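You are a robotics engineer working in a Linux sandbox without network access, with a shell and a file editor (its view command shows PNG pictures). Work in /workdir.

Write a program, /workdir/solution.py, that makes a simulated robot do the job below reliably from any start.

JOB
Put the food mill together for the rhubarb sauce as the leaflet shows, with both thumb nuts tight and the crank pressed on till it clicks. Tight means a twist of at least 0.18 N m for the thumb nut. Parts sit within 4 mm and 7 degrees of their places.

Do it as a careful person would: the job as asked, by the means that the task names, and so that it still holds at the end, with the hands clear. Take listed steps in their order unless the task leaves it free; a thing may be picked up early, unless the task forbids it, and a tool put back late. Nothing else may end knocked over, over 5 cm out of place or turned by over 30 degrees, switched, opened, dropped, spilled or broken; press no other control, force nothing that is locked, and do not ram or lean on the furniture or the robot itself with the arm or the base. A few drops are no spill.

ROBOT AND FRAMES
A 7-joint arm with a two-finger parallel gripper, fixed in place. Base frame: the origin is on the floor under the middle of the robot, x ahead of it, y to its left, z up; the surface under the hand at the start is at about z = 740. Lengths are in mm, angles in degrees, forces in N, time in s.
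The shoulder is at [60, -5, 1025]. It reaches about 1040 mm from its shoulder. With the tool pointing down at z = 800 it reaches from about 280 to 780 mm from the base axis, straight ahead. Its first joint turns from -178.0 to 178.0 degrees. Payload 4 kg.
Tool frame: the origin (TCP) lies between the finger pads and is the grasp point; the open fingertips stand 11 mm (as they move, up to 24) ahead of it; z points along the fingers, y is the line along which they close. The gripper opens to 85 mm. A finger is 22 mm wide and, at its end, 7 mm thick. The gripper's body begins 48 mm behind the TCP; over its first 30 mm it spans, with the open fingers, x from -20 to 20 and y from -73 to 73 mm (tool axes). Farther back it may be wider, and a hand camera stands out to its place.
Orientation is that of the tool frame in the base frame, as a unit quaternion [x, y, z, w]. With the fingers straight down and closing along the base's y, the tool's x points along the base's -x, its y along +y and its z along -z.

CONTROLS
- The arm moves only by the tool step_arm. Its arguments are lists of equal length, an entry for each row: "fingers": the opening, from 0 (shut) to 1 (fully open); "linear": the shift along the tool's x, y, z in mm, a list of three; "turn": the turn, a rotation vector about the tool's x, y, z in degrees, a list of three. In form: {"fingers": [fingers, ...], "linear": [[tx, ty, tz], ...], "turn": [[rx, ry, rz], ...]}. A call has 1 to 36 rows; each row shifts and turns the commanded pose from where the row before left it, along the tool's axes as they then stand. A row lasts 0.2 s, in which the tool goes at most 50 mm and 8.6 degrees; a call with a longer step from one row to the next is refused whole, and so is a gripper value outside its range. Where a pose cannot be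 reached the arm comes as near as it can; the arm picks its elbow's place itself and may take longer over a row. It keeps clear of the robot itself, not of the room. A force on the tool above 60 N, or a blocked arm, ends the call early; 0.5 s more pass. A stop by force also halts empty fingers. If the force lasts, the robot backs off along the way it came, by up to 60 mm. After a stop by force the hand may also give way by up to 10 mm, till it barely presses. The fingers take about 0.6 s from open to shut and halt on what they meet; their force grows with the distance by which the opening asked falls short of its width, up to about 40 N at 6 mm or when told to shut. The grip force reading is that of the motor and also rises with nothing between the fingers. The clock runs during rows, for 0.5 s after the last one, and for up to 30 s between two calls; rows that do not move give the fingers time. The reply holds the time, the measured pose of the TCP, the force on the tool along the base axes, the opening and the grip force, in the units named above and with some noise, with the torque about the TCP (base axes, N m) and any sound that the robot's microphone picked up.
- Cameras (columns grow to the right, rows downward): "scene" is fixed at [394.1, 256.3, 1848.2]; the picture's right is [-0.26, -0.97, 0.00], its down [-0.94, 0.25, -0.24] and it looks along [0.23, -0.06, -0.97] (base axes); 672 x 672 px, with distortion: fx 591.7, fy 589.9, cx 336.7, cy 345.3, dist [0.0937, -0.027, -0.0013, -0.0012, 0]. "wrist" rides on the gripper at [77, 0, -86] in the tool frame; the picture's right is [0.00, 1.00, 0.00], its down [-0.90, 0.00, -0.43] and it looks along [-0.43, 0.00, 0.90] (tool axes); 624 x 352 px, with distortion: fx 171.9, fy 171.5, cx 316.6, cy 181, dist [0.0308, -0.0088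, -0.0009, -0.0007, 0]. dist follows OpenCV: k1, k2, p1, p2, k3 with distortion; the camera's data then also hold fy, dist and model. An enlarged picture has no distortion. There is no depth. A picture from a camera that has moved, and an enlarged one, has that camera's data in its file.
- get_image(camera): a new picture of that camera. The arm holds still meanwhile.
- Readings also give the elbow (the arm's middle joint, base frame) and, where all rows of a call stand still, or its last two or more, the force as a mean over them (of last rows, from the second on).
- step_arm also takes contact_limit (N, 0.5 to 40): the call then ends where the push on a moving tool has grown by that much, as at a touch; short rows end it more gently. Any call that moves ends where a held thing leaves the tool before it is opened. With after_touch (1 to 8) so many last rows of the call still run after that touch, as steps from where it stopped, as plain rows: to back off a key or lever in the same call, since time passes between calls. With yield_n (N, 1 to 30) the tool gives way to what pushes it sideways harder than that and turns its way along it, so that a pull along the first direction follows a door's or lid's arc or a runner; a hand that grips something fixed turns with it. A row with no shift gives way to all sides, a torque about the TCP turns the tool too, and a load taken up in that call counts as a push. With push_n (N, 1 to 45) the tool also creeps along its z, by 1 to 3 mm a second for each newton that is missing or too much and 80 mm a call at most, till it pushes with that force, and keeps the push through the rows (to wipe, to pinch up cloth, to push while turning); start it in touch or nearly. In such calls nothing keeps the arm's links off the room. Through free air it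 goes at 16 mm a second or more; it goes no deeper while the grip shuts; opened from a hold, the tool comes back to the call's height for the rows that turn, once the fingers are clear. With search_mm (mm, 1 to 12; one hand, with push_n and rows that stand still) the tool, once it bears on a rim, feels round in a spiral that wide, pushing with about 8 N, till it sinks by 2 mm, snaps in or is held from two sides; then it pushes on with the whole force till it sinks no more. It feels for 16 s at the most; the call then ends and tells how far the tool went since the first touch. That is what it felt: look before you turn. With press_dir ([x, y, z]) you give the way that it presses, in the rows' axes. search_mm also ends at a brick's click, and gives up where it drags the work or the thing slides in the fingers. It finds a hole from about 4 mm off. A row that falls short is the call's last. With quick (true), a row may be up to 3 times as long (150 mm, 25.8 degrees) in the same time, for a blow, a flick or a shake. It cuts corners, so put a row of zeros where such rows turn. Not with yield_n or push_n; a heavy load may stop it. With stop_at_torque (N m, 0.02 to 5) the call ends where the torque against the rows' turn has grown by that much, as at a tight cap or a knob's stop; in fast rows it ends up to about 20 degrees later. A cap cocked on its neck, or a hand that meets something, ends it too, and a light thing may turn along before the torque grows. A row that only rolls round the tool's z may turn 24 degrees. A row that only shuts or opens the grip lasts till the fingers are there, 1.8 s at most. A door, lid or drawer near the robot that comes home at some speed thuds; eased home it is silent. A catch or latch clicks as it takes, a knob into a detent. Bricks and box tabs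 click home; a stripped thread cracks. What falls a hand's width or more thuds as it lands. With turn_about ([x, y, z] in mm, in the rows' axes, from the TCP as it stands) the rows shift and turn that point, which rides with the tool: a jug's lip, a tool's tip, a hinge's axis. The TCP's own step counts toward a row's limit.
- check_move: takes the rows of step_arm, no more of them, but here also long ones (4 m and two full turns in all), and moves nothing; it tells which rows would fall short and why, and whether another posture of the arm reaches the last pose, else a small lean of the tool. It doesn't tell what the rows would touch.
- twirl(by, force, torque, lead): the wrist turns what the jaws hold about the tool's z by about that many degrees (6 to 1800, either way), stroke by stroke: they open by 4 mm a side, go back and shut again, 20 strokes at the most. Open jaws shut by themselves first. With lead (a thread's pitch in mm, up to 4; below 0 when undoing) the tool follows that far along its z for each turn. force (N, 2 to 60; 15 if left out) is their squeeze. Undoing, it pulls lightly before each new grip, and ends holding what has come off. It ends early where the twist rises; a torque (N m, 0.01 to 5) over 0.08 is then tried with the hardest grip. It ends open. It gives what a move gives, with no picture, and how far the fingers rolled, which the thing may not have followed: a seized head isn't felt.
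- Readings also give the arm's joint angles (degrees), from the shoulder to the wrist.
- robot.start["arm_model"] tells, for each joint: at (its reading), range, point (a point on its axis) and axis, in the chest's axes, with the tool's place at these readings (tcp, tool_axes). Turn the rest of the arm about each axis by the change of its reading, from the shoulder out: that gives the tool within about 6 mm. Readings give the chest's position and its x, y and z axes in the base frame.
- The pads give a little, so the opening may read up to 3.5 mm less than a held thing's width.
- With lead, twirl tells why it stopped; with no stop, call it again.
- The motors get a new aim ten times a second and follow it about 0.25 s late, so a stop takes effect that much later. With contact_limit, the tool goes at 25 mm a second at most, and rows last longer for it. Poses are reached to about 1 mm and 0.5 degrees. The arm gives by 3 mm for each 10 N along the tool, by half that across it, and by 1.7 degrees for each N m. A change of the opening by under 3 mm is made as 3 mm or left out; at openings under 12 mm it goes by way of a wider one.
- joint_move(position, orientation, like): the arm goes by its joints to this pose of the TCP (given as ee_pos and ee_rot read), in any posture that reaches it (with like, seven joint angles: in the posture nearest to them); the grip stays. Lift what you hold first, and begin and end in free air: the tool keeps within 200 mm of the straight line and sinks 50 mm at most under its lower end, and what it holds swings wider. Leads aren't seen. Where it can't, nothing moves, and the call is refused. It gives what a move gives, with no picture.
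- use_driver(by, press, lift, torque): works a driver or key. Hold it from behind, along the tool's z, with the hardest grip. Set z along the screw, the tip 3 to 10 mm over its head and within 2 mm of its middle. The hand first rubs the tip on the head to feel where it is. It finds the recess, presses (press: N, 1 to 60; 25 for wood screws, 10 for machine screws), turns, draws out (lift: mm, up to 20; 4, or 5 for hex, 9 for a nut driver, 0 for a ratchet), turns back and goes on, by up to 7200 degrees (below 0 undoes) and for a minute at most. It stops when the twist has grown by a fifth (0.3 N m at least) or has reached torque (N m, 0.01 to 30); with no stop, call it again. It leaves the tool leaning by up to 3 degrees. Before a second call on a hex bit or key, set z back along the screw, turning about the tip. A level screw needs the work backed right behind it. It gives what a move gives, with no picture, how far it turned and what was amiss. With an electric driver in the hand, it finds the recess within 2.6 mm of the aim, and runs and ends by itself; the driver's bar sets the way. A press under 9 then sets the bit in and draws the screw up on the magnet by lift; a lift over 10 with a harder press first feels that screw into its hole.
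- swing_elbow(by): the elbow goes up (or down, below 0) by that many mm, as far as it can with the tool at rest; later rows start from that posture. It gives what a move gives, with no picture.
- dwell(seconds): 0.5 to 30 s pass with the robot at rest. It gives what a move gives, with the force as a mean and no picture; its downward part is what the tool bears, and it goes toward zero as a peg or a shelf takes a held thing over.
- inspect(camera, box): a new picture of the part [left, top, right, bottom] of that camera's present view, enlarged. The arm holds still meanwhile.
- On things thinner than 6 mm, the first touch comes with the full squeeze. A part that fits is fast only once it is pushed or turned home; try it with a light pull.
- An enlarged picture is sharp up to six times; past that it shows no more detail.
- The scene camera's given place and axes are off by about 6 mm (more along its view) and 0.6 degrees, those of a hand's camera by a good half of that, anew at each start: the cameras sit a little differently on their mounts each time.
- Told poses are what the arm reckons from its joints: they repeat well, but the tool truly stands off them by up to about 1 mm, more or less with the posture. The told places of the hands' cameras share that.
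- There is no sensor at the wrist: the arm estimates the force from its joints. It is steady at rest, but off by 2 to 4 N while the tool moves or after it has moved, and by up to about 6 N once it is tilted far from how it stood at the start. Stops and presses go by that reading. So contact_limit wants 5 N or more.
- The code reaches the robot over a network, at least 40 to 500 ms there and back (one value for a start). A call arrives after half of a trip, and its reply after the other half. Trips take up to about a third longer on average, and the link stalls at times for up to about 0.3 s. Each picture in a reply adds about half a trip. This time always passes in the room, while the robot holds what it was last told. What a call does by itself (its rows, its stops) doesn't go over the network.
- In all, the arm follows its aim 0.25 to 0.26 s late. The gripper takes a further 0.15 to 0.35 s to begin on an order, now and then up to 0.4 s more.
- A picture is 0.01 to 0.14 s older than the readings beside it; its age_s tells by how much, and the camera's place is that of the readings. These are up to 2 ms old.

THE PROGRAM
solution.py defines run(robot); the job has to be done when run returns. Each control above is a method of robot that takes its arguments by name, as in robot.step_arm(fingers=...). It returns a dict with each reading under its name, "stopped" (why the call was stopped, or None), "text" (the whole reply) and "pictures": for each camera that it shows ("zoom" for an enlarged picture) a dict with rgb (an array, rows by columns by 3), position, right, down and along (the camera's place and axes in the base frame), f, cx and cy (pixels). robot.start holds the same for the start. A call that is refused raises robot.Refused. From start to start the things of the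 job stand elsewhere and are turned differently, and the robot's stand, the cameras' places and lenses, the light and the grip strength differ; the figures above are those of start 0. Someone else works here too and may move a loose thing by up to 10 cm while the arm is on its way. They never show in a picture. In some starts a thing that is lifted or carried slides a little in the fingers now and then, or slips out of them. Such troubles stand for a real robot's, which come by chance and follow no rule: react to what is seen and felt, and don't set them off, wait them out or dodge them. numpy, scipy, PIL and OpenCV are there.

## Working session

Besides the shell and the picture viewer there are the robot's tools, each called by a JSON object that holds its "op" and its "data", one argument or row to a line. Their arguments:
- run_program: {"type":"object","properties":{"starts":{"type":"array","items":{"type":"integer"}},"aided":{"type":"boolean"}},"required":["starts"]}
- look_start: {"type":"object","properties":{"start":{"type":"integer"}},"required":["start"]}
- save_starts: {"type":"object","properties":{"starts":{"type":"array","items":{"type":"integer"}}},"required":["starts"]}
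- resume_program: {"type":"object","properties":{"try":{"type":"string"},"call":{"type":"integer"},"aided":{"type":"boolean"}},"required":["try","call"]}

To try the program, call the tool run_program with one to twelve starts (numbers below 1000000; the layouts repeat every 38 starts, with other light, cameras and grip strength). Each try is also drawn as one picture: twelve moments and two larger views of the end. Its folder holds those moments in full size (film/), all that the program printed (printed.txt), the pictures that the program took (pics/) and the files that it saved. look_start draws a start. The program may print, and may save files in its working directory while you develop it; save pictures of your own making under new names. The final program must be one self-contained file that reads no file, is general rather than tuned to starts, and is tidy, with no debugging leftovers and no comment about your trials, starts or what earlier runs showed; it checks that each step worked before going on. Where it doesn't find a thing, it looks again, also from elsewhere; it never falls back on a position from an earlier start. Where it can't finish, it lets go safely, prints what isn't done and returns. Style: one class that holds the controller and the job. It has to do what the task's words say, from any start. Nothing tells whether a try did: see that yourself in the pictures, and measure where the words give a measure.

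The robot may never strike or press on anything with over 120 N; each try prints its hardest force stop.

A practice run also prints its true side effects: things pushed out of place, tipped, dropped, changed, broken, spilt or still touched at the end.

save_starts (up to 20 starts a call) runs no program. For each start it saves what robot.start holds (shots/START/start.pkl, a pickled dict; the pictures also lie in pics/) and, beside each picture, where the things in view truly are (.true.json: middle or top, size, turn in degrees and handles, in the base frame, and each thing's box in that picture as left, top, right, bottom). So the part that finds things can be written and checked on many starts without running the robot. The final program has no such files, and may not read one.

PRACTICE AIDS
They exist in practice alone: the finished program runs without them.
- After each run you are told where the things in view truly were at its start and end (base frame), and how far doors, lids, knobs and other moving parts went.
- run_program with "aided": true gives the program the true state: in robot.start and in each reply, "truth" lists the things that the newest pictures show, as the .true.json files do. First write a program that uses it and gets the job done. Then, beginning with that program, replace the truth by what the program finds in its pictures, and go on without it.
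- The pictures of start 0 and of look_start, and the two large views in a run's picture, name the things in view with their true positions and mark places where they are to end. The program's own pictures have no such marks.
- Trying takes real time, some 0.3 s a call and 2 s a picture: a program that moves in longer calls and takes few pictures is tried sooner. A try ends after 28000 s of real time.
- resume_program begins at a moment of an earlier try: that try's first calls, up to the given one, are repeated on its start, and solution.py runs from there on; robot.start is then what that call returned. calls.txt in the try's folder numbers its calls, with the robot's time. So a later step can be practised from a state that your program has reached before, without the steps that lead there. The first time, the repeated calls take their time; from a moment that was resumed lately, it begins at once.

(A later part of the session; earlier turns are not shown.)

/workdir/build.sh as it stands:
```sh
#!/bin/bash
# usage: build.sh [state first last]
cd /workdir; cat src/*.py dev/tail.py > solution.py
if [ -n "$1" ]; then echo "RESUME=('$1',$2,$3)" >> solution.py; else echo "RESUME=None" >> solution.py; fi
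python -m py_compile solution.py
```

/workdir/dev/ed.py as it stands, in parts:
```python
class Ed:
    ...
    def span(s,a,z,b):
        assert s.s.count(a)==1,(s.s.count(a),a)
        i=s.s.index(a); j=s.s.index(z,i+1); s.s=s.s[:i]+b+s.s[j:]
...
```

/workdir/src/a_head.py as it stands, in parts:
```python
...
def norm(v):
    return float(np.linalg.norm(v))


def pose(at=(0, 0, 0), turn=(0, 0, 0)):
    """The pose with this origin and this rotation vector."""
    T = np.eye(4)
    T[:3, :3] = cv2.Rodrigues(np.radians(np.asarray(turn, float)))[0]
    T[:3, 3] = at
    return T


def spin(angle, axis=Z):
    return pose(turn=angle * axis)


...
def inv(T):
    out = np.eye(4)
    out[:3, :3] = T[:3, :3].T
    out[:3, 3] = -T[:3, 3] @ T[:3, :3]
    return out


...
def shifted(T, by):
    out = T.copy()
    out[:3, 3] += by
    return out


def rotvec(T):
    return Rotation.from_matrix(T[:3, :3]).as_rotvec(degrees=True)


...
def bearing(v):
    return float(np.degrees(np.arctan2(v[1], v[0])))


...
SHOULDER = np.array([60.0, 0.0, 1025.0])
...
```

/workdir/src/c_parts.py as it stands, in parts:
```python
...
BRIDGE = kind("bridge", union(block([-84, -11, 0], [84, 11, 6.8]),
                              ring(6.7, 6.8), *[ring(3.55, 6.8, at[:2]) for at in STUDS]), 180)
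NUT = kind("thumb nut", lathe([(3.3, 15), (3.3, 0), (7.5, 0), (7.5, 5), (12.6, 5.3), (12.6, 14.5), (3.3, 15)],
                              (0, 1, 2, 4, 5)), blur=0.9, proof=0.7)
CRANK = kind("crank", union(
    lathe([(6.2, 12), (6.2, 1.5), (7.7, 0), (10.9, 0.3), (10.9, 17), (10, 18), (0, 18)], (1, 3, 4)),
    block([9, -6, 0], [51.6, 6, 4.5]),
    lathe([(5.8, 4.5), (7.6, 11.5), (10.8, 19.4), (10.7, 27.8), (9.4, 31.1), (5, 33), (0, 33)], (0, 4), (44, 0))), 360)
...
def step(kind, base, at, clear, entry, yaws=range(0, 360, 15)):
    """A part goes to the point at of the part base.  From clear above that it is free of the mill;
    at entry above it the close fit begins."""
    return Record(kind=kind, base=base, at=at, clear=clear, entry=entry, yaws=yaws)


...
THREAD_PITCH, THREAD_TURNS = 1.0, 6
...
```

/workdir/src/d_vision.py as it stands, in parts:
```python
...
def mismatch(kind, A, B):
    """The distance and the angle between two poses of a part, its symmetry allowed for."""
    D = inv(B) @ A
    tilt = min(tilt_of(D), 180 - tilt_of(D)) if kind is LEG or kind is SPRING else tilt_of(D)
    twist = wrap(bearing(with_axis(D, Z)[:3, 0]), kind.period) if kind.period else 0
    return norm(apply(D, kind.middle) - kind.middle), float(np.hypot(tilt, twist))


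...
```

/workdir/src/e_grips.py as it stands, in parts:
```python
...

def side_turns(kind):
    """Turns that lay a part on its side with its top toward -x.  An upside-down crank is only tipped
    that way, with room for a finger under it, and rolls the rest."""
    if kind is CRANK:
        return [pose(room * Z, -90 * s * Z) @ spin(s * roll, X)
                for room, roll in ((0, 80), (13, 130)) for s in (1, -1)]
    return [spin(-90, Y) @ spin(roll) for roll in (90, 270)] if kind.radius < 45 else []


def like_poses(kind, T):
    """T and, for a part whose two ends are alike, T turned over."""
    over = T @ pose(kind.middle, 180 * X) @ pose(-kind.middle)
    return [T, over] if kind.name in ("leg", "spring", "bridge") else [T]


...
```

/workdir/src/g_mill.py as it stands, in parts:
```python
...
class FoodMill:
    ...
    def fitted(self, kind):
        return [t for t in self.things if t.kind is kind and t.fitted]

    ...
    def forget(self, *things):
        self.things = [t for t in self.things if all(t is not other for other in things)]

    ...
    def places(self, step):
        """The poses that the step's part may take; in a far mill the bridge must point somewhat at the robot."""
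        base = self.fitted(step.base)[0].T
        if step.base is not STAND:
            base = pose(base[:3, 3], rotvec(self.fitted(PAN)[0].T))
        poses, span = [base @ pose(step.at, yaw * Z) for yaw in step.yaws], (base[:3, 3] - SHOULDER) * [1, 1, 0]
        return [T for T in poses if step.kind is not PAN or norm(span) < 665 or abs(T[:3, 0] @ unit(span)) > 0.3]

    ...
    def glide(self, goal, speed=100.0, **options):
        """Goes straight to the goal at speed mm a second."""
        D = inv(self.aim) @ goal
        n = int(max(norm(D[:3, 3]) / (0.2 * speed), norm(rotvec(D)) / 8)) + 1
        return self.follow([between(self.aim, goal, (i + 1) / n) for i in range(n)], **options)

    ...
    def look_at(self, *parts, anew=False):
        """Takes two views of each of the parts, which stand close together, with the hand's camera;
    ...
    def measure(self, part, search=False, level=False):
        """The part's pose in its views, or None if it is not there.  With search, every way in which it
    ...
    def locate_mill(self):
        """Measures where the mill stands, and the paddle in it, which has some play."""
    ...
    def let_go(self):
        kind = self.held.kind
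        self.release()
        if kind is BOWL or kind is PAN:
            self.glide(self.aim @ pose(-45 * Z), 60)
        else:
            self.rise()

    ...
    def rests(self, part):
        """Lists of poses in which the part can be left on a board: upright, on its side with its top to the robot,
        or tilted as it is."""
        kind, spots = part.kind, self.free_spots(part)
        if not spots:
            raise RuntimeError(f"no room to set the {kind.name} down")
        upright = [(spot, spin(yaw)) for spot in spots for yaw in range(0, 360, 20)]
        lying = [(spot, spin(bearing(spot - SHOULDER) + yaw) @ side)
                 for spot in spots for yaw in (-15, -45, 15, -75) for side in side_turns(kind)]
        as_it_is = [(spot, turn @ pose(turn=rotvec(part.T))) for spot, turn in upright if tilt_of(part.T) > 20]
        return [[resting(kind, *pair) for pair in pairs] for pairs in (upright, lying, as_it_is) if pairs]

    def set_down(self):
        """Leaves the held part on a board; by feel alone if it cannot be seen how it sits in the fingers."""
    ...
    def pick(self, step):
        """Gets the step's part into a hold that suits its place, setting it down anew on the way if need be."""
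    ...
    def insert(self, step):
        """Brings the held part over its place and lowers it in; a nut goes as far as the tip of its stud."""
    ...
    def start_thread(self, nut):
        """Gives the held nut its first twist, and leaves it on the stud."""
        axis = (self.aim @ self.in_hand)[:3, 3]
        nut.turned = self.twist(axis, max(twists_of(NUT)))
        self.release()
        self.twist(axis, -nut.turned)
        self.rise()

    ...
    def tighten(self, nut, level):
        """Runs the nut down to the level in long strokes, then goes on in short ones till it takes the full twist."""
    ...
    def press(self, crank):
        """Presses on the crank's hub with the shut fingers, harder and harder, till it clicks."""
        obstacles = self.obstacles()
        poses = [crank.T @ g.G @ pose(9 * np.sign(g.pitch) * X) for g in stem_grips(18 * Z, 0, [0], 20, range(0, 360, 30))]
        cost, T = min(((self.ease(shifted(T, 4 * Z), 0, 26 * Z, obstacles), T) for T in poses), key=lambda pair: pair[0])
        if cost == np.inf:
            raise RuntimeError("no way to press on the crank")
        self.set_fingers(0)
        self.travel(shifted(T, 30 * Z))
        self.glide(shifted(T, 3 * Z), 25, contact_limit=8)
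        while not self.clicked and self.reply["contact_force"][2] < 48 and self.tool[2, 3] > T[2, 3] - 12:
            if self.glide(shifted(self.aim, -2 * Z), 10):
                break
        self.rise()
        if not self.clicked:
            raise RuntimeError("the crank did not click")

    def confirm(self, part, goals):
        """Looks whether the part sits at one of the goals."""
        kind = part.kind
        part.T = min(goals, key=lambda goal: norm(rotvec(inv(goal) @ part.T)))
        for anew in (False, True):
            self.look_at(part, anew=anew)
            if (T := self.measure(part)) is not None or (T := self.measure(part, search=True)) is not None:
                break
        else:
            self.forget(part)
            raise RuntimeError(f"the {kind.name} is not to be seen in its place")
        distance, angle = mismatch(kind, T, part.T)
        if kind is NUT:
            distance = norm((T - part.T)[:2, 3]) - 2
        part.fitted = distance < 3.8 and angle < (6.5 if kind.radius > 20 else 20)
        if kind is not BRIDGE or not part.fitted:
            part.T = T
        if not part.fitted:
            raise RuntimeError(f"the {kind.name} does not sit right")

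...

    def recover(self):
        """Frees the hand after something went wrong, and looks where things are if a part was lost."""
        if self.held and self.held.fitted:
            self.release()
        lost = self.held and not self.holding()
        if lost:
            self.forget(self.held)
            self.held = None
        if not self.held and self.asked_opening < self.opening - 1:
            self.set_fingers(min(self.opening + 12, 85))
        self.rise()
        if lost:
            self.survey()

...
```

```bash
cd /workdir && ls runs | tail -20; cat dev/seg.sh; grep -n "press" runs/024*/log.txt | head -30 | cut -c1-220; for s in 38 44 45 49 50; do echo == $s; grep "press" runs/020_start$s/log.txt | cut -c1-200; done
```

```text
018_start47
018_start48
018_start49
019_start0
020_start38
020_start44
020_start45
020_start49
020_start50
020_start51
020_start52
020_start53
020_start54
020_start55
020_start56
020_start57
021_start45
022_start45
023_start45
024_start56
#!/bin/bash
# seg.sh run_start a b [filter-out]
awk -v a=$2 -v b=$3 '{ if (match($0,/[#@~][0-9]+/)) {n=substr($0,RSTART+1,RLENGTH-1)+0} if (n>=a&&n<=b) print}' /workdir/runs/$1/log.txt | grep -v "${4:-XXXX}" | sed -e 's/thumb //g' -e 's/  */ /g' | cut -c1-${W:-190}
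190:  #1138 press t2250 p[511.8,109.6,956.3] F[0.3,-0.8,0.2] w0.0 g32.2 q[15,24,2,92,-1,62,-40] cont=8
191:  #1139 press t2251 p[511.9,109.8,954.5] F[1.0,0.9,1.6] w0.0 g32.6 q[15,25,2,92,-1,61,-40]
192:  #1140 press t2252 p[512.2,109.9,954.4] F[1.3,-0.2,5.1] w0.0 g32.3 q[15,25,2,93,-1,61,-40]
193:  #1141 press t2253 p[511.9,109.5,954.3] F[0.9,-0.4,7.5] w0.0 g32.0 q[15,25,2,93,-1,61,-40]
194:  #1142 press t2254 p[512.0,109.9,954.2] F[1.0,0.3,10.0] w0.0 g32.2 q[15,25,2,93,-1,61,-40]
195:  #1143 press t2255 p[512.8,110.3,953.4] F[-1.4,-0.1,12.0] w0.0 g32.7 q[15,25,2,93,-1,61,-40]
196:  #1144 press t2256 p[512.8,110.2,952.8] F[-2.0,1.0,14.7] w0.0 g32.0 q[15,25,2,93,-1,60,-40] heard: snap
237:  #1193 press t2322 p[511.7,109.9,955.8] F[0.8,-1.4,1.2] w0.0 g32.6 q[14,24,2,92,-2,61,-39] cont=8
238:  #1194 press t2322 p[511.9,109.9,953.8] F[1.5,-0.7,1.9] w0.0 g31.9 q[14,25,2,93,-2,61,-39]
239:  #1195 press t2323 p[511.6,110.1,952.9] F[1.2,-0.7,3.3] w0.0 g32.7 q[14,25,2,93,-2,61,-39]
240:  #1196 press t2324 p[511.8,110.2,952.9] F[0.4,-0.5,6.5] w0.0 g31.9 q[14,25,2,93,-2,61,-39]
241:  #1197 press t2325 p[512.9,110.4,953.0] F[-0.6,-0.3,10.1] w0.0 g32.5 q[14,25,2,92,-2,61,-39]
242:  #1198 press t2326 p[513.1,110.1,952.9] F[-1.0,-0.7,13.6] w0.0 g32.2 q[14,25,2,92,-2,61,-39]
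243:  #1199 press t2327 p[513.0,110.6,952.8] F[-0.7,-0.8,16.8] w0.0 g31.9 q[14,25,2,93,-2,61,-39]
244:  #1200 press t2328 p[513.2,110.0,952.8] F[-1.8,-0.4,20.3] w0.0 g32.5 q[14,25,2,93,-2,61,-39]
245:  #1201 press t2328 p[513.2,110.5,953.0] F[-2.1,-1.5,22.9] w0.0 g32.4 q[14,25,2,93,-2,60,-39]
246:  #1202 press t2329 p[513.2,110.4,953.0] F[-2.4,-1.2,26.1] w0.0 g32.1 q[14,25,2,93,-2,60,-39]
247:  #1203 press t2330 p[513.4,110.4,952.9] F[-2.8,-1.6,30.0] w0.0 g31.9 q[14,25,2,93,-2,60,-39]
248:  #1204 press t2331 p[513.7,110.5,952.9] F[-3.1,-2.0,33.5] w0.0 g29.9 q[14,25,2,93,-2,60,-39]
249:  #1205 press t2332 p[513.7,110.2,952.9] F[-3.4,-1.5,36.1] w0.0 g30.6 q[14,25,2,93,-2,60,-39]
250:  #1206 press t2333 p[514.3,110.7,952.9] F[-4.9,-1.3,40.7] w0.0 g30.0 q[14,25,2,93,-2,60,-39]
251:  #1207 press t2334 p[514.5,110.6,952.9] F[-5.0,-1.1,44.1] w0.0 g30.3 q[14,25,1,93,-2,60,-39]
252:  #1208 press t2334 p[515.1,110.5,952.8] F[-5.9,-1.1,47.3] w0.0 g30.1 q[14,25,1,93,-2,60,-39]
253:  #1209 press t2335 p[514.9,110.5,952.7] F[-5.1,-0.9,50.8] w0.0 g30.1 q[14,25,1,93,-2,60,-39]
267:  #1229 press t2361 p[513.4,109.7,955.5] F[0.4,0.3,1.4] w0.0 g31.7 q[14,25,1,92,-1,62,-39] cont=8
268:  #1230 press t2362 p[513.4,109.7,954.7] F[1.2,0.6,0.4] w0.0 g32.1 q[14,25,1,92,-1,62,-39]
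269:  #1231 press t2362 p[513.6,109.9,952.9] F[-0.7,0.3,3.1] w0.0 g32.6 q[14,25,1,92,-1,61,-39]
270:  #1232 press t2363 p[513.7,110.1,952.9] F[-1.1,0.2,7.1] w0.0 g31.8 q[14,25,1,92,-1,61,-39]
271:  #1233 press t2364 p[513.7,109.7,952.8] F[-1.1,0.6,9.5] w0.0 g32.2 q[14,25,1,92,-1,61,-39]
272:  #1234 press t2365 p[513.9,110.2,952.8] F[-1.0,0.1,12.6] w0.0 g32.1 q[14,25,1,92,-1,61,-39]
== 38
  #866 press t1858 p[736.6,167.4,958.3] F[-1.5,-0.2,-0.4] w0.0 g31.1 q[9,53,-1,40,-10,79,51] cont=8
  #867 press t1859 p[736.9,167.7,956.0] F[-0.9,-0.2,-0.3] w0.0 g31.5 q[9,53,-1,40,-10,78,51]
  #868 press t1860 p[737.0,167.7,955.9] F[-1.1,0.1,1.4] w0.0 g31.1 q[9,53,-1,40,-10,78,51]
  #869 press t1862 p[737.3,167.8,955.8] F[-1.4,-0.9,2.7] w0.0 g29.9 q[9,53,-1,40,-10,78,51]
  #870 press t1862 p[737.3,167.7,955.7] F[-1.4,-0.7,4.6] w0.0 g29.5 q[9,53,-1,41,-10,78,51]
  #871 press t1863 p[737.2,167.5,955.7] F[-1.2,-0.7,6.0] w0.0 g30.0 q[9,53,-1,41,-10,78,51]
  #872 press t1864 p[737.4,167.1,955.8] F[-1.5,-0.6,8.5] w0.0 g30.0 q[9,53,-1,41,-10,77,51]
  #873 press t1866 p[737.8,167.4,955.7] F[-3.3,-0.5,11.1] w0.0 g30.1 q[9,53,-1,41,-10,77,51]
  #874 press t1867 p[737.9,167.8,954.9] F[-3.8,-0.2,11.8] w0.0 g30.7 q[9,53,-1,41,-10,77,51] heard: snap
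== 44
  #869 press t1616 p[583.0,104.5,957.1] F[2.0,0.5,2.2] w0.0 g23.4 q[11,34,0,75,0,70,13] cont=8
  #870 press t1617 p[583.3,104.8,955.6] F[1.7,0.1,2.8] w0.0 g24.0 q[11,34,0,75,0,70,13]
  #871 press t1618 p[583.3,104.7,953.9] F[1.7,0.1,3.5] w0.0 g19.9 q[11,34,0,76,0,70,13]
  #872 press t1619 p[583.8,104.8,953.8] F[1.3,0.3,7.9] w0.0 g19.6 q[11,35,0,76,0,70,13]
  #873 press t1620 p[584.1,105.0,953.8] F[1.1,-0.1,9.4] w0.0 g19.7 q[11,35,0,76,0,70,13]
  #874 press t1620 p[584.4,105.0,953.7] F[1.1,-0.1,12.3] w0.0 g19.8 q[11,35,0,76,0,70,13]
  #875 press t1622 p[584.3,105.2,953.7] F[0.8,-0.4,15.4] w0.0 g20.0 q[11,34,0,76,0,70,13]
  #876 press t1622 p[584.3,104.9,953.6] F[0.5,0.2,18.6] w0.0 g20.4 q[11,34,0,76,0,69,13]
  #877 press t1624 p[584.6,104.8,953.7] F[0.1,0.1,21.4] w0.0 g19.5 q[11,34,0,76,0,69,13]
  #878 press t1624 p[585.0,104.7,953.6] F[-0.1,-0.1,24.3] w0.0 g20.2 q[11,34,0,76,0,69,13]
  #879 press t1625 p[585.5,104.9,953.5] F[-0.5,-0.1,27.4] w0.0 g19.8 q[11,34,0,76,0,69,13]
  #880 press t1626 p[585.2,105.1,952.7] F[-0.3,-0.2,28.3] w0.0 g19.3 q[11,34,0,76,0,69,13] heard: snap
== 45
  #1109 press t2028 p[525.7,146.5,955.9] F[1.3,0.0,0.5] w0.0 g21.1 q[18,27,0,88,0,62,12] cont=8
  #1110 press t2029 p[525.8,146.4,954.6] F[2.0,-0.2,1.3] w0.0 g21.1 q[18,27,0,88,0,62,12]
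  #1111 press t2030 p[526.0,146.5,954.6] F[1.8,-0.2,4.3] w0.0 g20.7 q[18,27,0,88,0,62,12]
  #1112 press t2031 p[526.7,146.8,954.4] F[1.7,0.1,7.5] w0.0 g21.0 q[18,27,0,88,0,62,12]
  #1113 press t2032 p[526.3,146.8,954.3] F[1.9,-0.1,10.7] w0.0 g20.9 q[18,27,0,88,0,62,12]
  #1114 press t2033 p[526.7,146.6,954.2] F[1.3,0.6,13.9] w0.0 g19.3 q[17,27,0,88,0,62,12]
  #1115 press t2034 p[527.0,147.0,954.2] F[1.2,-0.3,16.9] w0.0 g18.7 q[18,27,0,88,0,62,12]
  #1116 press t2034 p[527.7,147.0,954.1] F[0.5,0.2,20.1] w0.0 g19.0 q[17,27,0,88,0,62,12]
  #1117 press t2035 p[527.5,146.9,953.6] F[0.7,0.4,22.0] w0.0 g19.2 q[17,27,0,88,0,62,12]
  #1118 press t2036 p[528.1,147.5,953.2] F[-0.7,-0.1,24.4] w0.0 g18.7 q[17,27,0,88,0,62,12] heard: snap
== 49
  #843 press t1556 p[499.3,197.4,958.0] F[-1.1,0.6,0.6] w0.0 g23.8 q[24,28,1,86,0,66,7] cont=8
  #844 press t1557 p[499.1,197.3,956.4] F[-1.0,1.0,0.4] w0.0 g24.1 q[24,28,1,87,0,66,7]
  #845 press t1558 p[499.4,197.2,954.6] F[0.4,-2.1,0.4] w0.0 g23.6 q[24,28,1,87,0,65,7]
  #846 press t1558 p[499.7,197.2,954.5] F[-0.2,-2.5,2.9] w0.0 g20.4 q[24,28,1,87,0,65,7]
  #847 press t1560 p[500.1,197.5,954.3] F[-1.5,-2.7,6.0] w0.0 g19.4 q[24,28,1,87,0,65,7]
  #848 press t1560 p[500.0,198.1,954.1] F[-1.1,-2.1,9.8] w0.0 g19.7 q[24,28,1,87,0,65,7]
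  #849 press t1562 p[500.2,197.8,954.0] F[-1.1,-1.2,13.6] w0.0 g20.2 q[24,28,1,87,0,65,7]
  #850 press t1562 p[500.1,197.4,953.1] F[-2.1,-1.5,15.9] w0.0 g19.8 q[24,28,1,87,0,65,7] heard: snap
== 50
  #837 press t1652 p[587.5,206.9,957.1] F[1.7,-0.3,1.8] w0.0 g29.1 q[21,38,0,69,0,71,-9] cont=8
  #838 press t1653 p[587.5,206.9,955.7] F[1.1,-0.2,1.0] w0.0 g29.0 q[21,38,0,70,0,71,-9]
  #839 press t1654 p[587.3,206.9,954.7] F[0.7,-1.2,4.5] w0.0 g28.2 q[21,38,0,70,0,71,-9]
  #840 press t1655 p[587.5,207.0,954.5] F[-0.1,-1.1,7.8] w0.0 g29.3 q[21,38,0,70,0,71,-9]
  #841 press t1656 p[588.2,207.3,954.6] F[0.5,-1.7,10.1] w0.0 g29.5 q[21,38,0,70,0,71,-9]
  #842 press t1657 p[587.8,207.1,954.5] F[1.8,-1.9,10.7] w0.0 g29.0 q[21,38,0,70,0,70,-9]
  #843 press t1658 p[588.1,207.2,953.4] F[-0.7,-0.6,13.2] w0.0 g29.1 q[21,38,0,70,0,70,-9] heard: snap
```

```bash
cd /workdir && W=210 dev/seg.sh 024_start56 1115 1192; for s in 38 44 45 49 50; do echo == $s; tail -n 14 runs/020_start$s/log.txt | grep -v "^  #" | cut -c1-200; done
```

```text
 #1115 set_fingers t2215 p[415.5,370.3,774.3] F[1.0,-0.3,2.7] w22.0 g39.5 q[46,46,0,92,0,42,-27]
@1115 pre crank share 0.65 at [435.8 377.2 764. ] tilt 0.0 yaw 18.8 moved [0.4 0. ] err [-0.2 -0.8 -0. ] ttilt 0 tyaw 19
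 #1116 rise t2216 p[415.3,370.4,806.8] F[0.8,0.9,0.9] w22.0 g39.9 q[46,43,0,91,0,46,-27]
@1117 hold crank share 0.71 at [435.5 377.4 795.8] tilt 0.4 yaw 19.3 moved [0.8 0.6] err [-0.5 -0.6 -1.2] ttilt 0 tyaw 19
 in hand vs plan [-0.61 0.01 0.37 -0.01 0.23 0.24] pitch 0 bite 7 lean 0
 #1118 swing t2222 p[512.7,109.9,990.1] F[0.3,-0.8,1.2] w22.0 g40.2 q[23,24,14,86,-6,70,-35]
 #1119 swing t2223 p[512.5,110.0,989.9] F[1.1,0.1,-0.1] w22.0 g40.2 q[14,24,1,86,0,70,-40]
 #1120 swing t2224 p[512.6,110.1,966.7] F[0.6,-2.1,1.0] w22.0 g39.6 q[14,25,1,89,0,66,-40]
@1122 mill bridge share 0.85 at [511.7 109. 885.1] tilt 0.0 yaw -27.4 moved [0.9 0. ] err [-1.3 -0. -0.9] ttilt 0 tyaw 152
@1123 hold crank share 0.70 at [531.4 100.2 956.2] tilt 0.2 yaw -27.7 moved [0.2 0.5] err [-0.6 0.2 -0.8] ttilt 0 tyaw -27
 in hand vs plan [-0.62 0.01 -0.23 -0. -0.18 0.55] pitch 0 bite 7 lean 0
 #1124 insert t2227 p[512.4,109.9,960.5] F[0.0,-0.8,1.9] w22.0 g39.6 q[14,26,1,90,0,65,-40]
 #1125 insert t2228 p[511.9,110.3,952.6] F[1.0,0.0,1.1] w22.0 g39.6 q[14,26,1,91,0,63,-40] cont=8
 #1126 feel_in t2232 p[512.1,109.9,938.5] F[-0.1,-0.4,5.0] w22.0 g39.5 q[14,27,1,92,0,61,-40] cont=7
 #1127 set_fingers t2234 p[512.1,110.0,938.6] F[-0.4,-0.4,1.2] w34.0 g0.1 q[14,27,1,92,0,61,-40]
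 #1128 rise t2236 p[511.6,109.8,968.4] F[-0.2,-0.9,-0.6] w34.0 g0.0 q[14,25,1,89,0,66,-40]
 #1129 swing t2237 p[467.1,84.6,1045.9] F[-0.3,-1.3,0.4] w34.0 g0.1 q[13,15,2,89,-1,76,-44]
 ~1131 truth new mill crank [532.0, 100.0, 929.0] -27.0 0
 #1132 swing t2241 p[476.7,137.5,1045.1] F[0.4,0.8,0.2] w34.0 g0.1 q[18,18,-1,84,0,77,-6]
@1134 measure crank share 0.78 at [531.6 99.8 928.8] tilt 1.8 yaw -27.3 moved [1.6 1.8] err [-0.4 -0.2 -0.2] ttilt 0 tyaw -27
 #1135 set_fingers t2245 p[476.6,136.8,1045.3] F[0.6,0.0,0.5] w0.0 g32.7 q[18,18,-1,84,0,78,-6]
 #1136 swing t2247 p[511.6,109.8,983.6] F[0.7,-0.9,-0.3] w0.0 g31.7 q[15,23,2,89,-1,66,-40]
 #1138 press t2250 p[511.8,109.6,956.3] F[0.3,-0.8,0.2] w0.0 g32.2 q[15,24,2,92,-1,62,-40] cont=8
 #1139 press t2251 p[511.9,109.8,954.5] F[1.0,0.9,1.6] w0.0 g32.6 q[15,25,2,92,-1,61,-40]
 #1140 press t2252 p[512.2,109.9,954.4] F[1.3,-0.2,5.1] w0.0 g32.3 q[15,25,2,93,-1,61,-40]
 #1141 press t2253 p[511.9,109.5,954.3] F[0.9,-0.4,7.5] w0.0 g32.0 q[15,25,2,93,-1,61,-40]
 #1142 press t2254 p[512.0,109.9,954.2] F[1.0,0.3,10.0] w0.0 g32.2 q[15,25,2,93,-1,61,-40]
 #1143 press t2255 p[512.8,110.3,953.4] F[-1.4,-0.1,12.0] w0.0 g32.7 q[15,25,2,93,-1,61,-40]
 #1144 press t2256 p[512.8,110.2,952.8] F[-2.0,1.0,14.7] w0.0 g32.0 q[15,25,2,93,-1,60,-40] heard: snap
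 #1145 rise t2257 p[511.8,109.7,976.9] F[0.7,-0.1,0.4] w0.0 g32.1 q[15,23,2,90,-1,65,-40]
 #1146 swing t2259 p[467.0,84.3,1046.1] F[0.6,-1.0,0.3] w0.0 g32.2 q[12,15,1,89,0,76,-44]
 #1149 swing t2263 p[476.9,137.0,1044.9] F[1.8,-1.1,0.3] w0.0 g32.7 q[18,18,-1,84,0,77,-7]
@1151 measure crank share 0.79 at [534.4 99.1 928. ] tilt 0.2 yaw -26.8 moved [3.9 0.6] err [0.4 0.1 1. ] ttilt 2 tyaw -27
Setback: the crank does not sit right
 #1152 rise t2266 p[476.8,136.8,1077.9] F[2.0,-1.0,2.4] w0.0 g31.8 q[18,18,-1,80,0,83,-7]
== begin 11 crank call 1152 rt 2901 cpu 105
 #1153 swing t2268 p[452.6,161.0,1046.7] F[1.8,-0.8,2.1] w0.0 g31.9 q[21,16,-2,87,1,77,-9]
 #1157 swing t2272 p[439.4,77.2,1047.0] F[0.3,-0.3,1.6] w0.0 g32.5 q[12,12,0,93,0,75,-43]
@1160 measure bridge share 0.75 at [512.9 109.7 885.1] tilt 0.0 yaw -27.6 moved [1.4 0.2] err [-0.1 0.7 -0.9] ttilt 0 tyaw 152
@1160 measure paddle share 0.83 at [512.4 110.2 876.6] tilt 0.0 yaw -27.1 moved [0.7 0.5] err [-0.6 0.2 -1.4] ttilt 2 tyaw 152
 #1161 swing t2277 p[471.1,84.9,1045.8] F[0.7,0.7,1.7] w0.0 g32.5 q[12,16,1,88,0,77,-45]
 #1164 swing t2281 p[480.4,136.2,1045.8] F[1.2,0.0,2.0] w0.0 g31.4 q[17,19,-1,84,0,77,-6]
@1166 measure crank share 0.77 at [534.4 99. 928.2] tilt 1.0 yaw -26.4 moved [0.2 1.1] err [0.4 0. 1.2] ttilt 2 tyaw -27
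 #1167 set_fingers t2284 p[480.5,136.0,1045.8] F[1.0,0.0,2.0] w34.8 g0.0 q[17,19,-1,84,0,77,-6]
 #1168 swing t2287 p[514.6,109.2,983.8] F[-0.7,-0.6,0.7] w34.8 g0.1 q[15,24,2,87,-1,69,-39]
 #1171 reach_for t2291 p[515.1,108.7,938.2] F[0.9,-0.4,1.8] w34.8 g0.0 q[15,27,2,92,-1,61,-39] cont=9
 #1172 set_fingers t2293 p[515.0,108.7,938.3] F[1.1,-0.4,1.9] w22.0 g39.6 q[15,27,2,92,-1,61,-39]
@1172 pre crank share 0.79 at [534.3 98.9 928.2] tilt 0.0 yaw -26.4 moved [0.1 0. ] err [ 0.3 -0.1 1.2] ttilt 2 tyaw -27
 #1173 rise t2294 p[514.3,109.0,970.9] F[-0.7,-0.7,-4.1] w22.0 g40.0 q[15,25,2,88,-1,67,-39]
 ~1174 truth new mill pan [508.0, 102.0, 893.0] 152.0 2
 ~1174 truth new sieve disc [511.0, 111.0, 872.0] -81.0 2
 ~1174 truth new nut [578.0, 75.0, 927.0] 117.0 2
 ~1174 truth new nut [447.0, 144.0, 931.0] 144.0 2
@1174 hold crank share 0.72 at [533.6 99.2 959.6] tilt 1.4 yaw -26.9 moved [1.4 1.5] err [-0.4 0.2 -0.4] ttilt 2 tyaw -27
 in hand vs plan [-0.37 -0.03 0.32 0.14 -1.42 0.53] pitch 0 bite 7 lean 0
 #1175 swing t2296 p[512.5,110.4,967.8] F[-0.5,1.2,-4.0] w22.0 g39.5 q[14,25,0,90,1,65,-42]
@1177 mill bridge share 0.49 at [512.9 109.7 885.1] tilt 0.0 yaw -25.9 moved [0.1 1.7] err [ 0.9 -1.3 -29.9] ttilt 0 tyaw 152
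@1178 hold crank share 0.72 at [532. 100.3 956.8] tilt 0.0 yaw -27.6 moved [0.3 0.2] err [-0. 0.3 -0.2] ttilt 0 tyaw -28
 in hand vs plan [-0.37 -0.03 0.12 0.15 -1.25 0.5 ] pitch 0 bite 7 lean 1
 #1179 insert t2299 p[512.7,110.3,960.9] F[0.9,0.3,-3.8] w22.0 g39.7 q[14,25,0,90,1,64,-41]
 #1180 insert t2300 p[512.5,110.3,953.2] F[-0.2,0.6,-2.7] w22.0 g39.9 q[14,26,0,91,1,62,-41] cont=8
 #1181 feel_in t2303 p[512.8,109.9,938.3] F[-0.3,1.6,1.0] w22.0 g39.7 q[14,26,0,93,1,60,-42] cont=7
 #1182 set_fingers t2305 p[512.8,109.9,938.3] F[-0.4,-0.4,0.4] w34.0 g0.1 q[14,26,0,93,1,60,-41]
 #1183 rise t2307 p[512.9,110.2,969.0] F[-0.2,0.1,1.6] w34.0 g0.1 q[14,25,0,90,1,65,-41]
 #1184 swing t2308 p[468.9,84.7,1045.7] F[-0.1,-1.8,0.4] w34.0 g0.1 q[13,15,2,88,0,76,-44]
 #1187 swing t2313 p[477.8,137.3,1045.6] F[1.2,-0.5,1.5] w34.0 g0.0 q[18,18,-1,84,0,77,-7]
@1189 measure crank share 0.77 at [531.8 100.1 927.8] tilt 1.9 yaw -27.4 moved [0.2 1.9] err [-0.2 -0.9 -0.2] ttilt 0 tyaw -28
 #1190 set_fingers t2316 p[477.8,137.1,1045.5] F[1.6,-1.1,2.1] w0.0 g32.0 q[18,18,-1,84,0,77,-6]
 #1191 swing t2318 p[511.4,109.3,982.7] F[-0.1,-1.3,1.1] w0.0 g31.6 q[14,23,2,90,-2,66,-39]
== 38
@881 measure crank share 0.86 at [715.6 153.1 928.4] tilt 1.4 yaw -151.1 moved [1.3 1.5]  err [0.6 1.1 0.4] ttilt 0 tyaw -151
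The food mill is put together.
== 44
@887 measure crank share 0.79 at [604.  114.  927.9] tilt 1.1 yaw 24.0 moved [0.7 1.1]  err [-0.  -1.  -0.1] ttilt 0 tyaw 24
The food mill is put together.
== 45
@1125 measure crank share 0.80 at [545.7 158.3 927. ] tilt 1.1 yaw 30.0 moved [1.5 1.3]  err [ 0.7 -0.7 -1. ] ttilt 0 tyaw 30
The food mill is put together.
== 49
@857 measure crank share 0.83 at [517.3 207.  928.7] tilt 1.6 yaw 30.5 moved [0.3 1.6]  err [0.3 1.  0.7] ttilt 0 tyaw 31
The food mill is put together.
== 50
@850 measure crank share 0.74 at [608.9 212.2 928.8] tilt 1.8 yaw 13.1 moved [0.8 2.1]  err [ 0.9 -0.8  0.8] ttilt 0 tyaw 13
The food mill is put together.
```

```bash
cd /workdir && ls runs/024_start56 runs/020_start38 | head -60; tail -n 30 runs/020_start38/printed.txt | cut -c1-300
```

```text
runs/020_start38:
calls.txt
film.png
log.txt
printed.txt
solution.py
state_120.pkl
state_158.pkl
state_199.pkl
state_241.pkl
state_281.pkl
state_324.pkl
state_364.pkl
state_408.pkl
state_452.pkl
state_591.pkl
state_768.pkl
state_78.pkl
state_788.pkl
v

runs/024_start56:
calls.txt
film
film.png
log.txt
pics
printed.txt
solution.py
state_1058.pkl
state_1152.pkl
state_1211.pkl
state_1247.pkl
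state_1283.pkl
state_913.pkl
v
787 Setback: the crank is no longer where it was
886 The food mill is put together.
```

```bash
cd /workdir && cat /tmp/t7.py; echo ------; cat /tmp/t8.py; echo -----; cat dev/lib.py; cat dev/ed.py; W=200 dev/seg.sh 024_start56 913 1115 "swing\|rise\|set_fing" | head -90
```

```text
exec(open('/workdir/dev/plantest.py').read().split('if __name__')[0])
for a in sys.argv[1:]:
    f=a.split(':')[0]; s=loadm(f); n=int(f.split('_')[-1][:-4]); part=s.loose(CRANK)[0]
    for x in sorted(glob.glob('runs/'+f.split('/')[0]+'/v/*_measure.pkl')):
        if int(x.split('/')[-1][:4])>n and pickle.load(open(x,'rb'))[0]=='crank': part.T=pickle.load(open(x,'rb'))[2]; break
    print(a,'knob',apply(part.T,[44,0,24]),'low',apply(part.T,CRANK.shape.cloud)[:,2].min().round(1),chain(s,STEPS[11],part),flush=True)
------
exec(open('/workdir/dev/plantest.py').read().split('if __name__')[0])
s=loadm('020_start38/state_768.pkl'); part=s.loose(CRANK)[0]; part.T=resting(CRANK,np.array([531,-336,740.]),pose(turn=[-80,-144,-12]))
ob=s.obstacles(part); T=pose([600,-100,800])@spin(180,Y)
t=time.time(); [s.clearance(T,30,ob) for _ in range(200)]; print('clear',(time.time()-t)*5,flush=True)
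print(chain(s,STEPS[11],part))
-----
import glob,pickle,json,sys,time
for _f in sorted(glob.glob('/workdir/src/*.py')): exec(compile(open(_f).read(),_f,'exec'))
np.set_printoptions(suppress=True,precision=2,linewidth=200)
def tile(ims,cols,out,labels=None):
    h=max(i.shape[0] for i in ims);w=max(i.shape[1] for i in ims)
    o=np.zeros((h*((len(ims)+cols-1)//cols),w*cols,3),np.uint8)
    for k,i in enumerate(ims):
        i=np.ascontiguousarray(i[:,:,::-1])
        if labels: cv2.putText(i,str(labels[k]),(3,15),0,.5,(0,0,0),3);cv2.putText(i,str(labels[k]),(3,15),0,.5,(0,255,255),1)
        o[h*(k//cols):h*(k//cols)+i.shape[0],w*(k%cols):w*(k%cols)+i.shape[1]]=i
    cv2.imwrite(out,o)
def mkview(pic,cam,mounts=None):
    T=pose(pic['position']); T[:3,:3]=np.c_[pic['right'],pic['down'],pic['along']]
    T=frame(T[:3,3],T[:3,1],T[:3,2])
    if mounts: T=T@mounts[cam]
    return Record(rgb=pic['rgb'],T=T,f=pic['f'],centre=np.array([pic['cx'],pic['cy']]),fields={},others=[],camera=cam,doubt=.3 if cam=='wrist' else 2)
def overlay(v,shape,T,sc=1,crop=None,others=None):
    im=cv2.resize(v.rgb,None,fx=sc,fy=sc,interpolation=cv2.INTER_CUBIC)
    _,px,_=outline_in(v,shape,T,v.others if others is None else others); px=(px+.5)*sc-.5
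    for u in np.round(px).astype(int):
        if 0<=u[0]<im.shape[1]-1 and 0<=u[1]<im.shape[0]-1:
            im[u[1],u[0]]=(0,255,0)
            if sc>1.2: cv2.circle(im,(int(u[0]),int(u[1])),1,(0,255,0),-1)
    if crop and len(px):
        lo=np.maximum(px.min(0)-crop,0).astype(int);hi=np.maximum((px.max(0)+crop).astype(int),lo+5); im=im[lo[1]:hi[1],lo[0]:hi[0]]
    return im
KINDS={k.name:k for k in (STAND,BOWL,LEG,PAN,DISC,PADDLE,SPRING,BRIDGE,NUT,CRANK,PARTS_BOARD,PAN_BOARD,LEAFLET)}
def loadm(f):
    s=FoodMill.__new__(FoodMill); d=pickle.load(open('/workdir/runs/'+f,'rb')); vars(s).update(d)
    for t in s.things: t.kind=KINDS[t.kind]
    s.held=s.things[d['held'][0]] if d['held'] else None
    return s
def survey_data(f):
    d=pickle.load(open(f,'rb')); tiles=[mkview(p|dict(rgb=cv2.imdecode(p['rgb'],1)),'scene') for p in d['tiles']]
    names={t['name'] for t in d['truth']}
    return tiles,d['truth']+[t for t in d['start']['truth'] if t['name'] not in names]
def unpack(v):
    return Record(**vars(v)|dict(rgb=cv2.imdecode(v.rgb,1),fields={}))
def loadfit(f):
    name,T0,T,tool,views,truth=pickle.load(open(f,'rb'))
    return KINDS[name],T0,T,tool,[unpack(v) for v in views],truth
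class Ed:
    def __init__(s,p): s.p='/workdir/'+p; s.s=open(s.p).read()
    def __enter__(s): return s
    def __call__(s,a,b):
        assert s.s.count(a)==1,(s.s.count(a),a)
        s.s=s.s.replace(a,b)
    def span(s,a,z,b):
        assert s.s.count(a)==1,(s.s.count(a),a)
        i=s.s.index(a); j=s.s.index(z,i+1); s.s=s.s[:i]+b+s.s[j:]
    def __exit__(s,e,*a):
        if e is None: open(s.p,'w').write(s.s)
 ~917 truth new mill pan board [510.0, 359.0, 751.0] -90.0 0
 ~917 truth new food mill leaflet [826.0, 181.0, 873.0] -80.0 0
@922 measure bridge share 0.71 at [512.1 109.3 885.1] tilt 0.0 yaw -27.6 moved [0.1 0. ] err [-0.9 0.3 -0.9] ttilt 0 tyaw 152
@922 measure paddle share 0.90 at [512. 110.7 876.6] tilt 0.0 yaw -27.5 moved [0.1 0. ] err [-0. -0.3 -0.4] ttilt 0 tyaw 152
@930 measure crank share 0.74 at [ 674.3 -459.1 749.8] tilt 163.1 yaw 91.2 moved [0.2 0.1] err [ 0.3 -0.1 -1.2] ttilt 162 tyaw 92
 #937 reach_for t1832 p[674.6,-431.0,768.4] F[0.7,1.7,2.2] w34.8 g0.1 q[-23,79,2,24,28,76,101] cont=9
@938 pre crank share 0.67 at [ 673. -459.8 749.8] tilt 163.1 yaw 91.2 moved [1.5 0. ] err [-1. -0.8 -1.2] ttilt 162 tyaw 92
@940 hold crank share 0.82 at [ 673.7 -454.9 782.5] tilt 161.8 yaw 92.1 moved [0.5 1.5] err [-0.3 0.1 -0.5] ttilt 162 tyaw 92
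 in hand vs plan [ 0.37 0.02 -1.31 -0.09 0.25 -0.88] pitch 135 bite 3 lean 29
@954 hold crank share 0.83 at [ 501.1 -251.7 812.6] tilt 130.2 yaw 165.7 moved [0.3 0.6] err [ 0.1 0.3 -0.4] ttilt 130 tyaw 166
 in hand vs plan [ 0.36 0.03 -1.67 -0.09 0.75 -1.21] pitch 135 bite 3 lean 57
 #955 set_down t1872 p[468.3,-249.1,789.9] F[-0.6,-2.6,-0.9] w21.6 g39.7 q[-64,54,1,121,-95,57,-71] cont=7
 #956 set_down t1874 p[468.3,-249.5,783.6] F[-1.7,0.1,-0.8] w21.6 g39.8 q[-64,55,1,121,-95,57,-70] cont=7
 ~962 truth new mill crank [511.0, -246.0, 759.0] 163.0 162
@965 measure crank share 0.78 at [ 510.2 -245.8 758.6] tilt 162.8 yaw 162.8 moved [20.7 52.1] err [-0.8 0.2 -0.4] ttilt 162 tyaw 163
 #971 reach_for t1929 p[487.8,-234.8,777.1] F[-0.1,-1.1,2.0] w34.0 g0.2 q[-15,40,6,114,47,17,-71] cont=9
@972 pre crank share 0.76 at [ 510.4 -245.9 758.6] tilt 162.8 yaw 162.8 moved [0.3 0. ] err [-0.6 0.1 -0.4] ttilt 162 tyaw 163
@974 hold crank share 0.78 at [ 510.2 -246.2 791. ] tilt 161.9 yaw 162.7 moved [0.2 1.1] err [-0.8 -0.2 -0. ] ttilt 162 tyaw 163
 in hand vs plan [ 0.51 -0.03 0.08 0.17 -0.89 0.17] pitch -145 bite 5 lean 21
@984 hold crank share 0.78 at [ 501.5 -251.7 812.2] tilt 130.7 yaw 163.9 moved [0.4 1.6] err [-0.5 -0.7 0.2] ttilt 129 tyaw 166
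 in hand vs plan [ 0.51 -0.03 0.64 0.2 0.68 0.49] pitch -145 bite 5 lean 42
 #985 set_down t1953 p[471.5,-249.7,792.7] F[-0.5,-1.9,0.8] w21.6 g39.8 q[-57,46,-1,113,-72,43,63] cont=7
 #986 set_down t1955 p[471.5,-249.7,787.4] F[0.4,-0.7,0.5] w21.6 g39.9 q[-58,47,-1,113,-72,43,64] cont=7
 ~992 truth new mill crank [505.0, -247.0, 760.0] 163.0 145
@995 measure crank share 0.81 at [ 504.7 -247.1 759.7] tilt 146.4 yaw 162.7 moved [ 19.7 135.6] err [-0.3 -0.1 -0.3] ttilt 145 tyaw 163
 #1001 reach_for t2015 p[484.8,-230.6,775.6] F[0.9,0.5,0.7] w34.0 g0.1 q[-7,46,3,107,52,38,-125] cont=9
@1002 pre crank share 0.79 at [ 504.4 -247. 759.7] tilt 146.4 yaw 162.7 moved [0.4 0. ] err [-0.6 0. -0.3] ttilt 145 tyaw 163
@1004 hold crank share 0.73 at [ 504.7 -247.4 790.9] tilt 145.1 yaw 163.7 moved [1. 1.5] err [-0.3 -0.4 -1.1] ttilt 145 tyaw 163
 in hand vs plan [ 0.2 -0.02 -0.18 0.09 -0.32 0.03] pitch -115 bite 7 lean 31
@1012 hold crank share 0.78 at [ 500.8 -251.6 811.9] tilt 127.0 yaw -103.7 moved [0.7 2.9] err [-0.2 0.4 -0.1] ttilt 129 tyaw -104
 in hand vs plan [ 0.21 -0.02 0.09 0.06 -3.22 -0.13] pitch -115 bite 7 lean 22
 #1013 set_down t2039 p[487.7,-275.9,794.2] F[0.5,-0.5,0.6] w21.6 g40.4 q[-50,44,-4,100,-37,38,73] cont=7
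 #1014 set_down t2041 p[487.8,-276.1,788.4] F[0.2,-0.5,1.3] w21.6 g39.5 q[-50,44,-4,100,-37,38,74] cont=7
 ~1019 truth new mill crank [517.0, -259.0, 760.0] -108.0 81
@1022 measure crank share 0.79 at [ 516.5 -259.3 759.1] tilt 83.3 yaw -108.5 moved [24.6 46.8] err [-0.5 -0.3 -0.9] ttilt 81 tyaw -108
 #1029 reach_for t2072 p[494.1,-276.8,775.4] F[-3.3,-2.5,2.1] w33.2 g0.0 q[-41,44,4,128,-139,33,-20] cont=9
@1030 pre crank share 0.81 at [ 516.7 -259. 759.1] tilt 83.3 yaw -108.5 moved [0.3 0. ] err [-0.3 -0. -0.9] ttilt 81 tyaw -108
@1032 hold crank share 0.80 at [ 515.7 -259.2 791.9] tilt 80.3 yaw -109.3 moved [0.3 3.2] err [-0.3 -0.2 -0.1] ttilt 82 tyaw -108
 in hand vs plan [ 0.14 -0.04 -0.59 0.19 2.97 0.98] pitch 45 bite 5 lean 39
Setback: stopped in row 11: the held thing left the tool; the commanded pose is now the measured one
 ~1044 truth new mill crank [523.0, -248.0, 760.0] 29.0 81
@1058 survey stand 0.86 [511 109] t0; leaflet 0.89 [731 164] t1; board 0.89 [ 501 -172] t0; board 0.80 [510 358] t0; crank 1.25 [ 524 -249] t80;
== begin 11 crank call 1058 rt 2665 cpu 95
@1067 measure bridge share 0.73 at [512.6 109. 885.1] tilt 0.0 yaw 152.6 moved [0.5 0.2] err [-0.4 -0. -0.9] ttilt 0 tyaw 152
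@1067 measure paddle share 0.88 at [512. 110.2 876.6] tilt 0.0 yaw -27.4 moved [0.4 0.1] err [ 0. -0.8 -0.4] ttilt 0 tyaw 152
@1074 measure crank share 0.83 at [ 522.9 -248.5 759.5] tilt 80.7 yaw 29.1 moved [2.5 1.1] err [-0.1 -0.5 -0.5] ttilt 81 tyaw 29
 #1081 reach_for t2144 p[533.4,-224.8,776.1] F[0.8,-1.5,2.5] w34.8 g0.1 q[-10,46,-2,122,119,35,9] cont=9
@1082 pre crank share 0.80 at [ 523.5 -249.2 759.5] tilt 80.7 yaw 29.1 moved [1. 0.] err [ 0.5 -1.2 -0.5] ttilt 81 tyaw 29
@1084 hold crank share 0.73 at [ 524.5 -250.7 790.2] tilt 82.9 yaw 28.6 moved [1.4 2.3] err [ 0.5 -1.7 -0.8] ttilt 81 tyaw 29
 in hand vs plan [ 0.43 -0.06 1.64 0.24 -2.33 0.26] pitch 40 bite 5 lean 41
@1098 hold crank share 0.79 at [435. 377.5 800.1] tilt 0.9 yaw 20.4 moved [0.4 1.1] err [ 0. 0.5 -1.9] ttilt 2 tyaw 19
 in hand vs plan [ 0.46 -0.07 1.2 0.26 -1.35 -0.25] pitch 40 bite 5 lean 42
 #1099 set_down t2180 p[459.0,368.7,789.0] F[2.1,0.5,-0.3] w21.6 g40.1 q[19,49,-4,103,-68,41,137] cont=7
 #1100 set_down t2182 p[459.3,369.4,784.0] F[0.4,-0.6,-1.1] w21.6 g39.5 q[18,50,-4,103,-68,41,138] cont=7
 ~1106 truth new mill crank [436.0, 378.0, 764.0] 19.0 0
@1109 measure crank share 0.67 at [436.2 377.4 764. ] tilt 0.2 yaw 18.8 moved [1. 1.3] err [ 0.2 -0.6 -0. ] ttilt 0 tyaw 19
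 #1114 reach_for t2213 p[415.6,370.3,774.2] F[1.3,-0.4,2.7] w36.4 g0.1 q[46,46,0,92,0,42,-27] cont=9
@1115 pre crank share 0.65 at [435.8 377.2 764. ] tilt 0.0 yaw 18.8 moved [0.4 0. ] err [-0.2 -0.8 -0. ] ttilt 0 tyaw 19
```

```bash
cd /workdir && cat > /tmp/e1.py <<'EOF'
import sys; sys.path.insert(0,'/workdir/dev'); from ed import Ed
with Ed('src/e_grips.py') as e:
    e.span('def side_turns(kind):','def like_poses','''def side_turns(kind):
    """Pairs of turns that lay a part on either side with its top toward -x, the best pair first.  An upside-down
    crank can only be tipped that way, with room for a finger under it, and rolls the rest."""
    if kind is CRANK:
        return [[pose(room * Z, -90 * s * Z) @ spin(s * roll, X) for s in (1, -1)]
                for room, roll in ((0, 80), (13, 112), (13, 126))]
    return [[spin(-90, Y) @ spin(roll) for roll in (90, 270)]] if kind.radius < 45 else []


''')
with Ed('src/g_mill.py') as e:
    e('''        lying = [(spot, spin(bearing(spot - SHOULDER) + yaw) @ side)
                 for spot in spots for yaw in (-15, -45, 15, -75) for side in side_turns(kind)]
''','''        lying = [[(spot, spin(bearing(spot - SHOULDER) + yaw) @ side)
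                  for spot in spots for yaw in (-15, -45, 15, -75) for side in sides] for sides in side_turns(kind)]
''')
    e('for pairs in (upright, lying, as_it_is) if pairs]','for pairs in (upright, *lying, as_it_is) if pairs]')
    e('''            if self.glide(shifted(self.aim, -2 * Z), 10):
''','''            if self.glide(shifted(self.aim, (T - self.tool)[:3, 3] * [0.7, 0.7, 0] - 2 * Z), 15):
''')
    e('''"""Presses on the crank's hub with the shut fingers, harder and harder, till it clicks."""''',
      '''"""Presses on the middle of the crank's hub with the shut fingers, harder and harder, till it clicks."""''')
    e.span('    def confirm(self, part, goals):','    def recover(self):','''    def confirm(self, part):
        """Looks whether the part sits in its place; before it counts as amiss, the mill is measured anew."""
        kind, sunk = part.kind, THREAD_PITCH * min(part.turned / 360, THREAD_TURNS)
        for anew in (False, True):
            if anew:
                self.locate_mill()
            place = min(self.places(part.step), key=lambda T: norm(rotvec(inv(T) @ part.T)))
            part.T = place = shifted(place, -sunk * Z)
            self.look_at(part, anew=anew)
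            if (T := self.measure(part)) is None and (T := self.measure(part, search=True)) is None:
                part.fitted = False
                continue
            distance, angle = mismatch(kind, T, place)
            if kind is NUT:
                distance = norm((T - place)[:2, 3]) - 2
            part.fitted = distance < 3.8 and angle < (6.5 if kind.radius > 20 else 20)
            part.T = place if part.fitted and kind is BRIDGE else T
            if part.fitted:
                return
        if T is None:
            self.forget(part)
        raise RuntimeError(f"the {kind.name} does not sit in its place")

    def screw_down(self, nut):
        level = self.places(nut.step)[0][2, 3] - THREAD_PITCH * THREAD_TURNS - 0.5
        self.tighten(nut, level)
        self.confirm(nut)
        if nut.T[2, 3] > level + 2:
            nut.turned = 360 * (THREAD_TURNS - (nut.T[2, 3] - level - 1) / THREAD_PITCH)
            raise RuntimeError("the thumb nut is not down on the bridge")

    def do_step(self, step):
        kind = step.kind
        if self.held and self.held.tries > 1:
            self.set_down()
        self.locate_mill()
        part = next((t for t in self.fitted(kind) if t.step is step), None)
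        if not part:
            if not self.held:
                self.pick(step)
            part = self.held
            part.step, part.tries, part.turned = step, part.tries + 1, 0
            self.insert(step)
            if kind is NUT:
                self.start_thread(part)
            else:
                self.let_go()
        if kind is CRANK and self.clicked:
            return
        self.confirm(part)
        if kind is NUT:
            self.screw_down(part)
        if kind is CRANK:
            self.press(part)

''')
EOF
python /tmp/e1.py && ./build.sh && cat dev/plantest.py && time python /tmp/t7.py 020_start56/state_913.pkl:11
```

```text
exec(open('/workdir/dev/lib.py').read())
def show(g,part): return g and f'pitch {g.pitch} bite {g.bite} c{g.cost-.5*abs(g.pitch):.0f} lean {180-tilt_of(part.T@g.G):.0f}'
def chain(s,step,part):
    kind=step.kind; out=[]
    for _ in range(5):
        t=time.time(); g=s.plan_hold(part,fitting_grips(kind),s.places(step),step.clear+20,twists_of(kind))
        if g: return out+[f'FIT {show(g,part)} {time.time()-t:.0f}s']
        for goals in s.rests(part):
            g=s.plan_hold(part,righting_grips(kind),goals,40)
            if g: break
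        if not g: return out+[f'NONE {time.time()-t:.0f}s']
        txt=show(g,part)
        for goals in s.rests(part):
            i=s.best_goal(goals,g.G,g.width,40,s.obstacles(part))[1]
            if i is not None: break
        part.T=goals[i]
        if kind is CRANK and abs(tilt_of(part.T)-130)<1: part.T=resting(kind,apply(part.T,kind.middle)*[1,1,0]+BOARD*Z,pose(turn=rotvec(part.T))@spin(-50*np.sign(part.T[2,1]),X))
        out.append(f'{txt} -> t{tilt_of(part.T):.0f} {part.T[:2,3].round()} {time.time()-t:.0f}s')
    return out+['LOOP']
if __name__=='__main__':
  for a in sys.argv[1:]:
    f,k=a.split(':'); s=loadm(f); step=STEPS[int(k)]
    for part in s.loose(step.kind):
        print(a,part.T[:3,3].round(),round(tilt_of(part.T)),chain(s,step,part),flush=True); s.forget(part)
    if step.kind is NUT:
        t=time.time(); st,sw=s.plan_strokes(Record(T=shifted(s.places(step)[0],-6.5*Z))); print('strokes',st[:3,3],180-tilt_of(st),sw,time.time()-t)
020_start56/state_913.pkl:11 knob [ 673.55 -435.84  749.28] low 739.2 ['pitch 140 bite 5 c20 lean 24 -> t112 [ 515. -174.] 14s', 'pitch 75 bite 3 c36 lean 38 -> t0 [446. 397.] 6s', 'FIT pitch 0 bite 7 c0 lean 0 0s']
real	0m20.041s
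user	0m19.384s
sys	0m0.748s
```

```bash
cd /workdir && ./build.sh && tail -n 2 solution.py && df -h /workdir | tail -1 && du -sh runs
```

```text
        if not m.persist(m.do_step,st): break
RESUME=None
/dev/vda        252G  6.6G   75G   9% /
5.0G	runs
```

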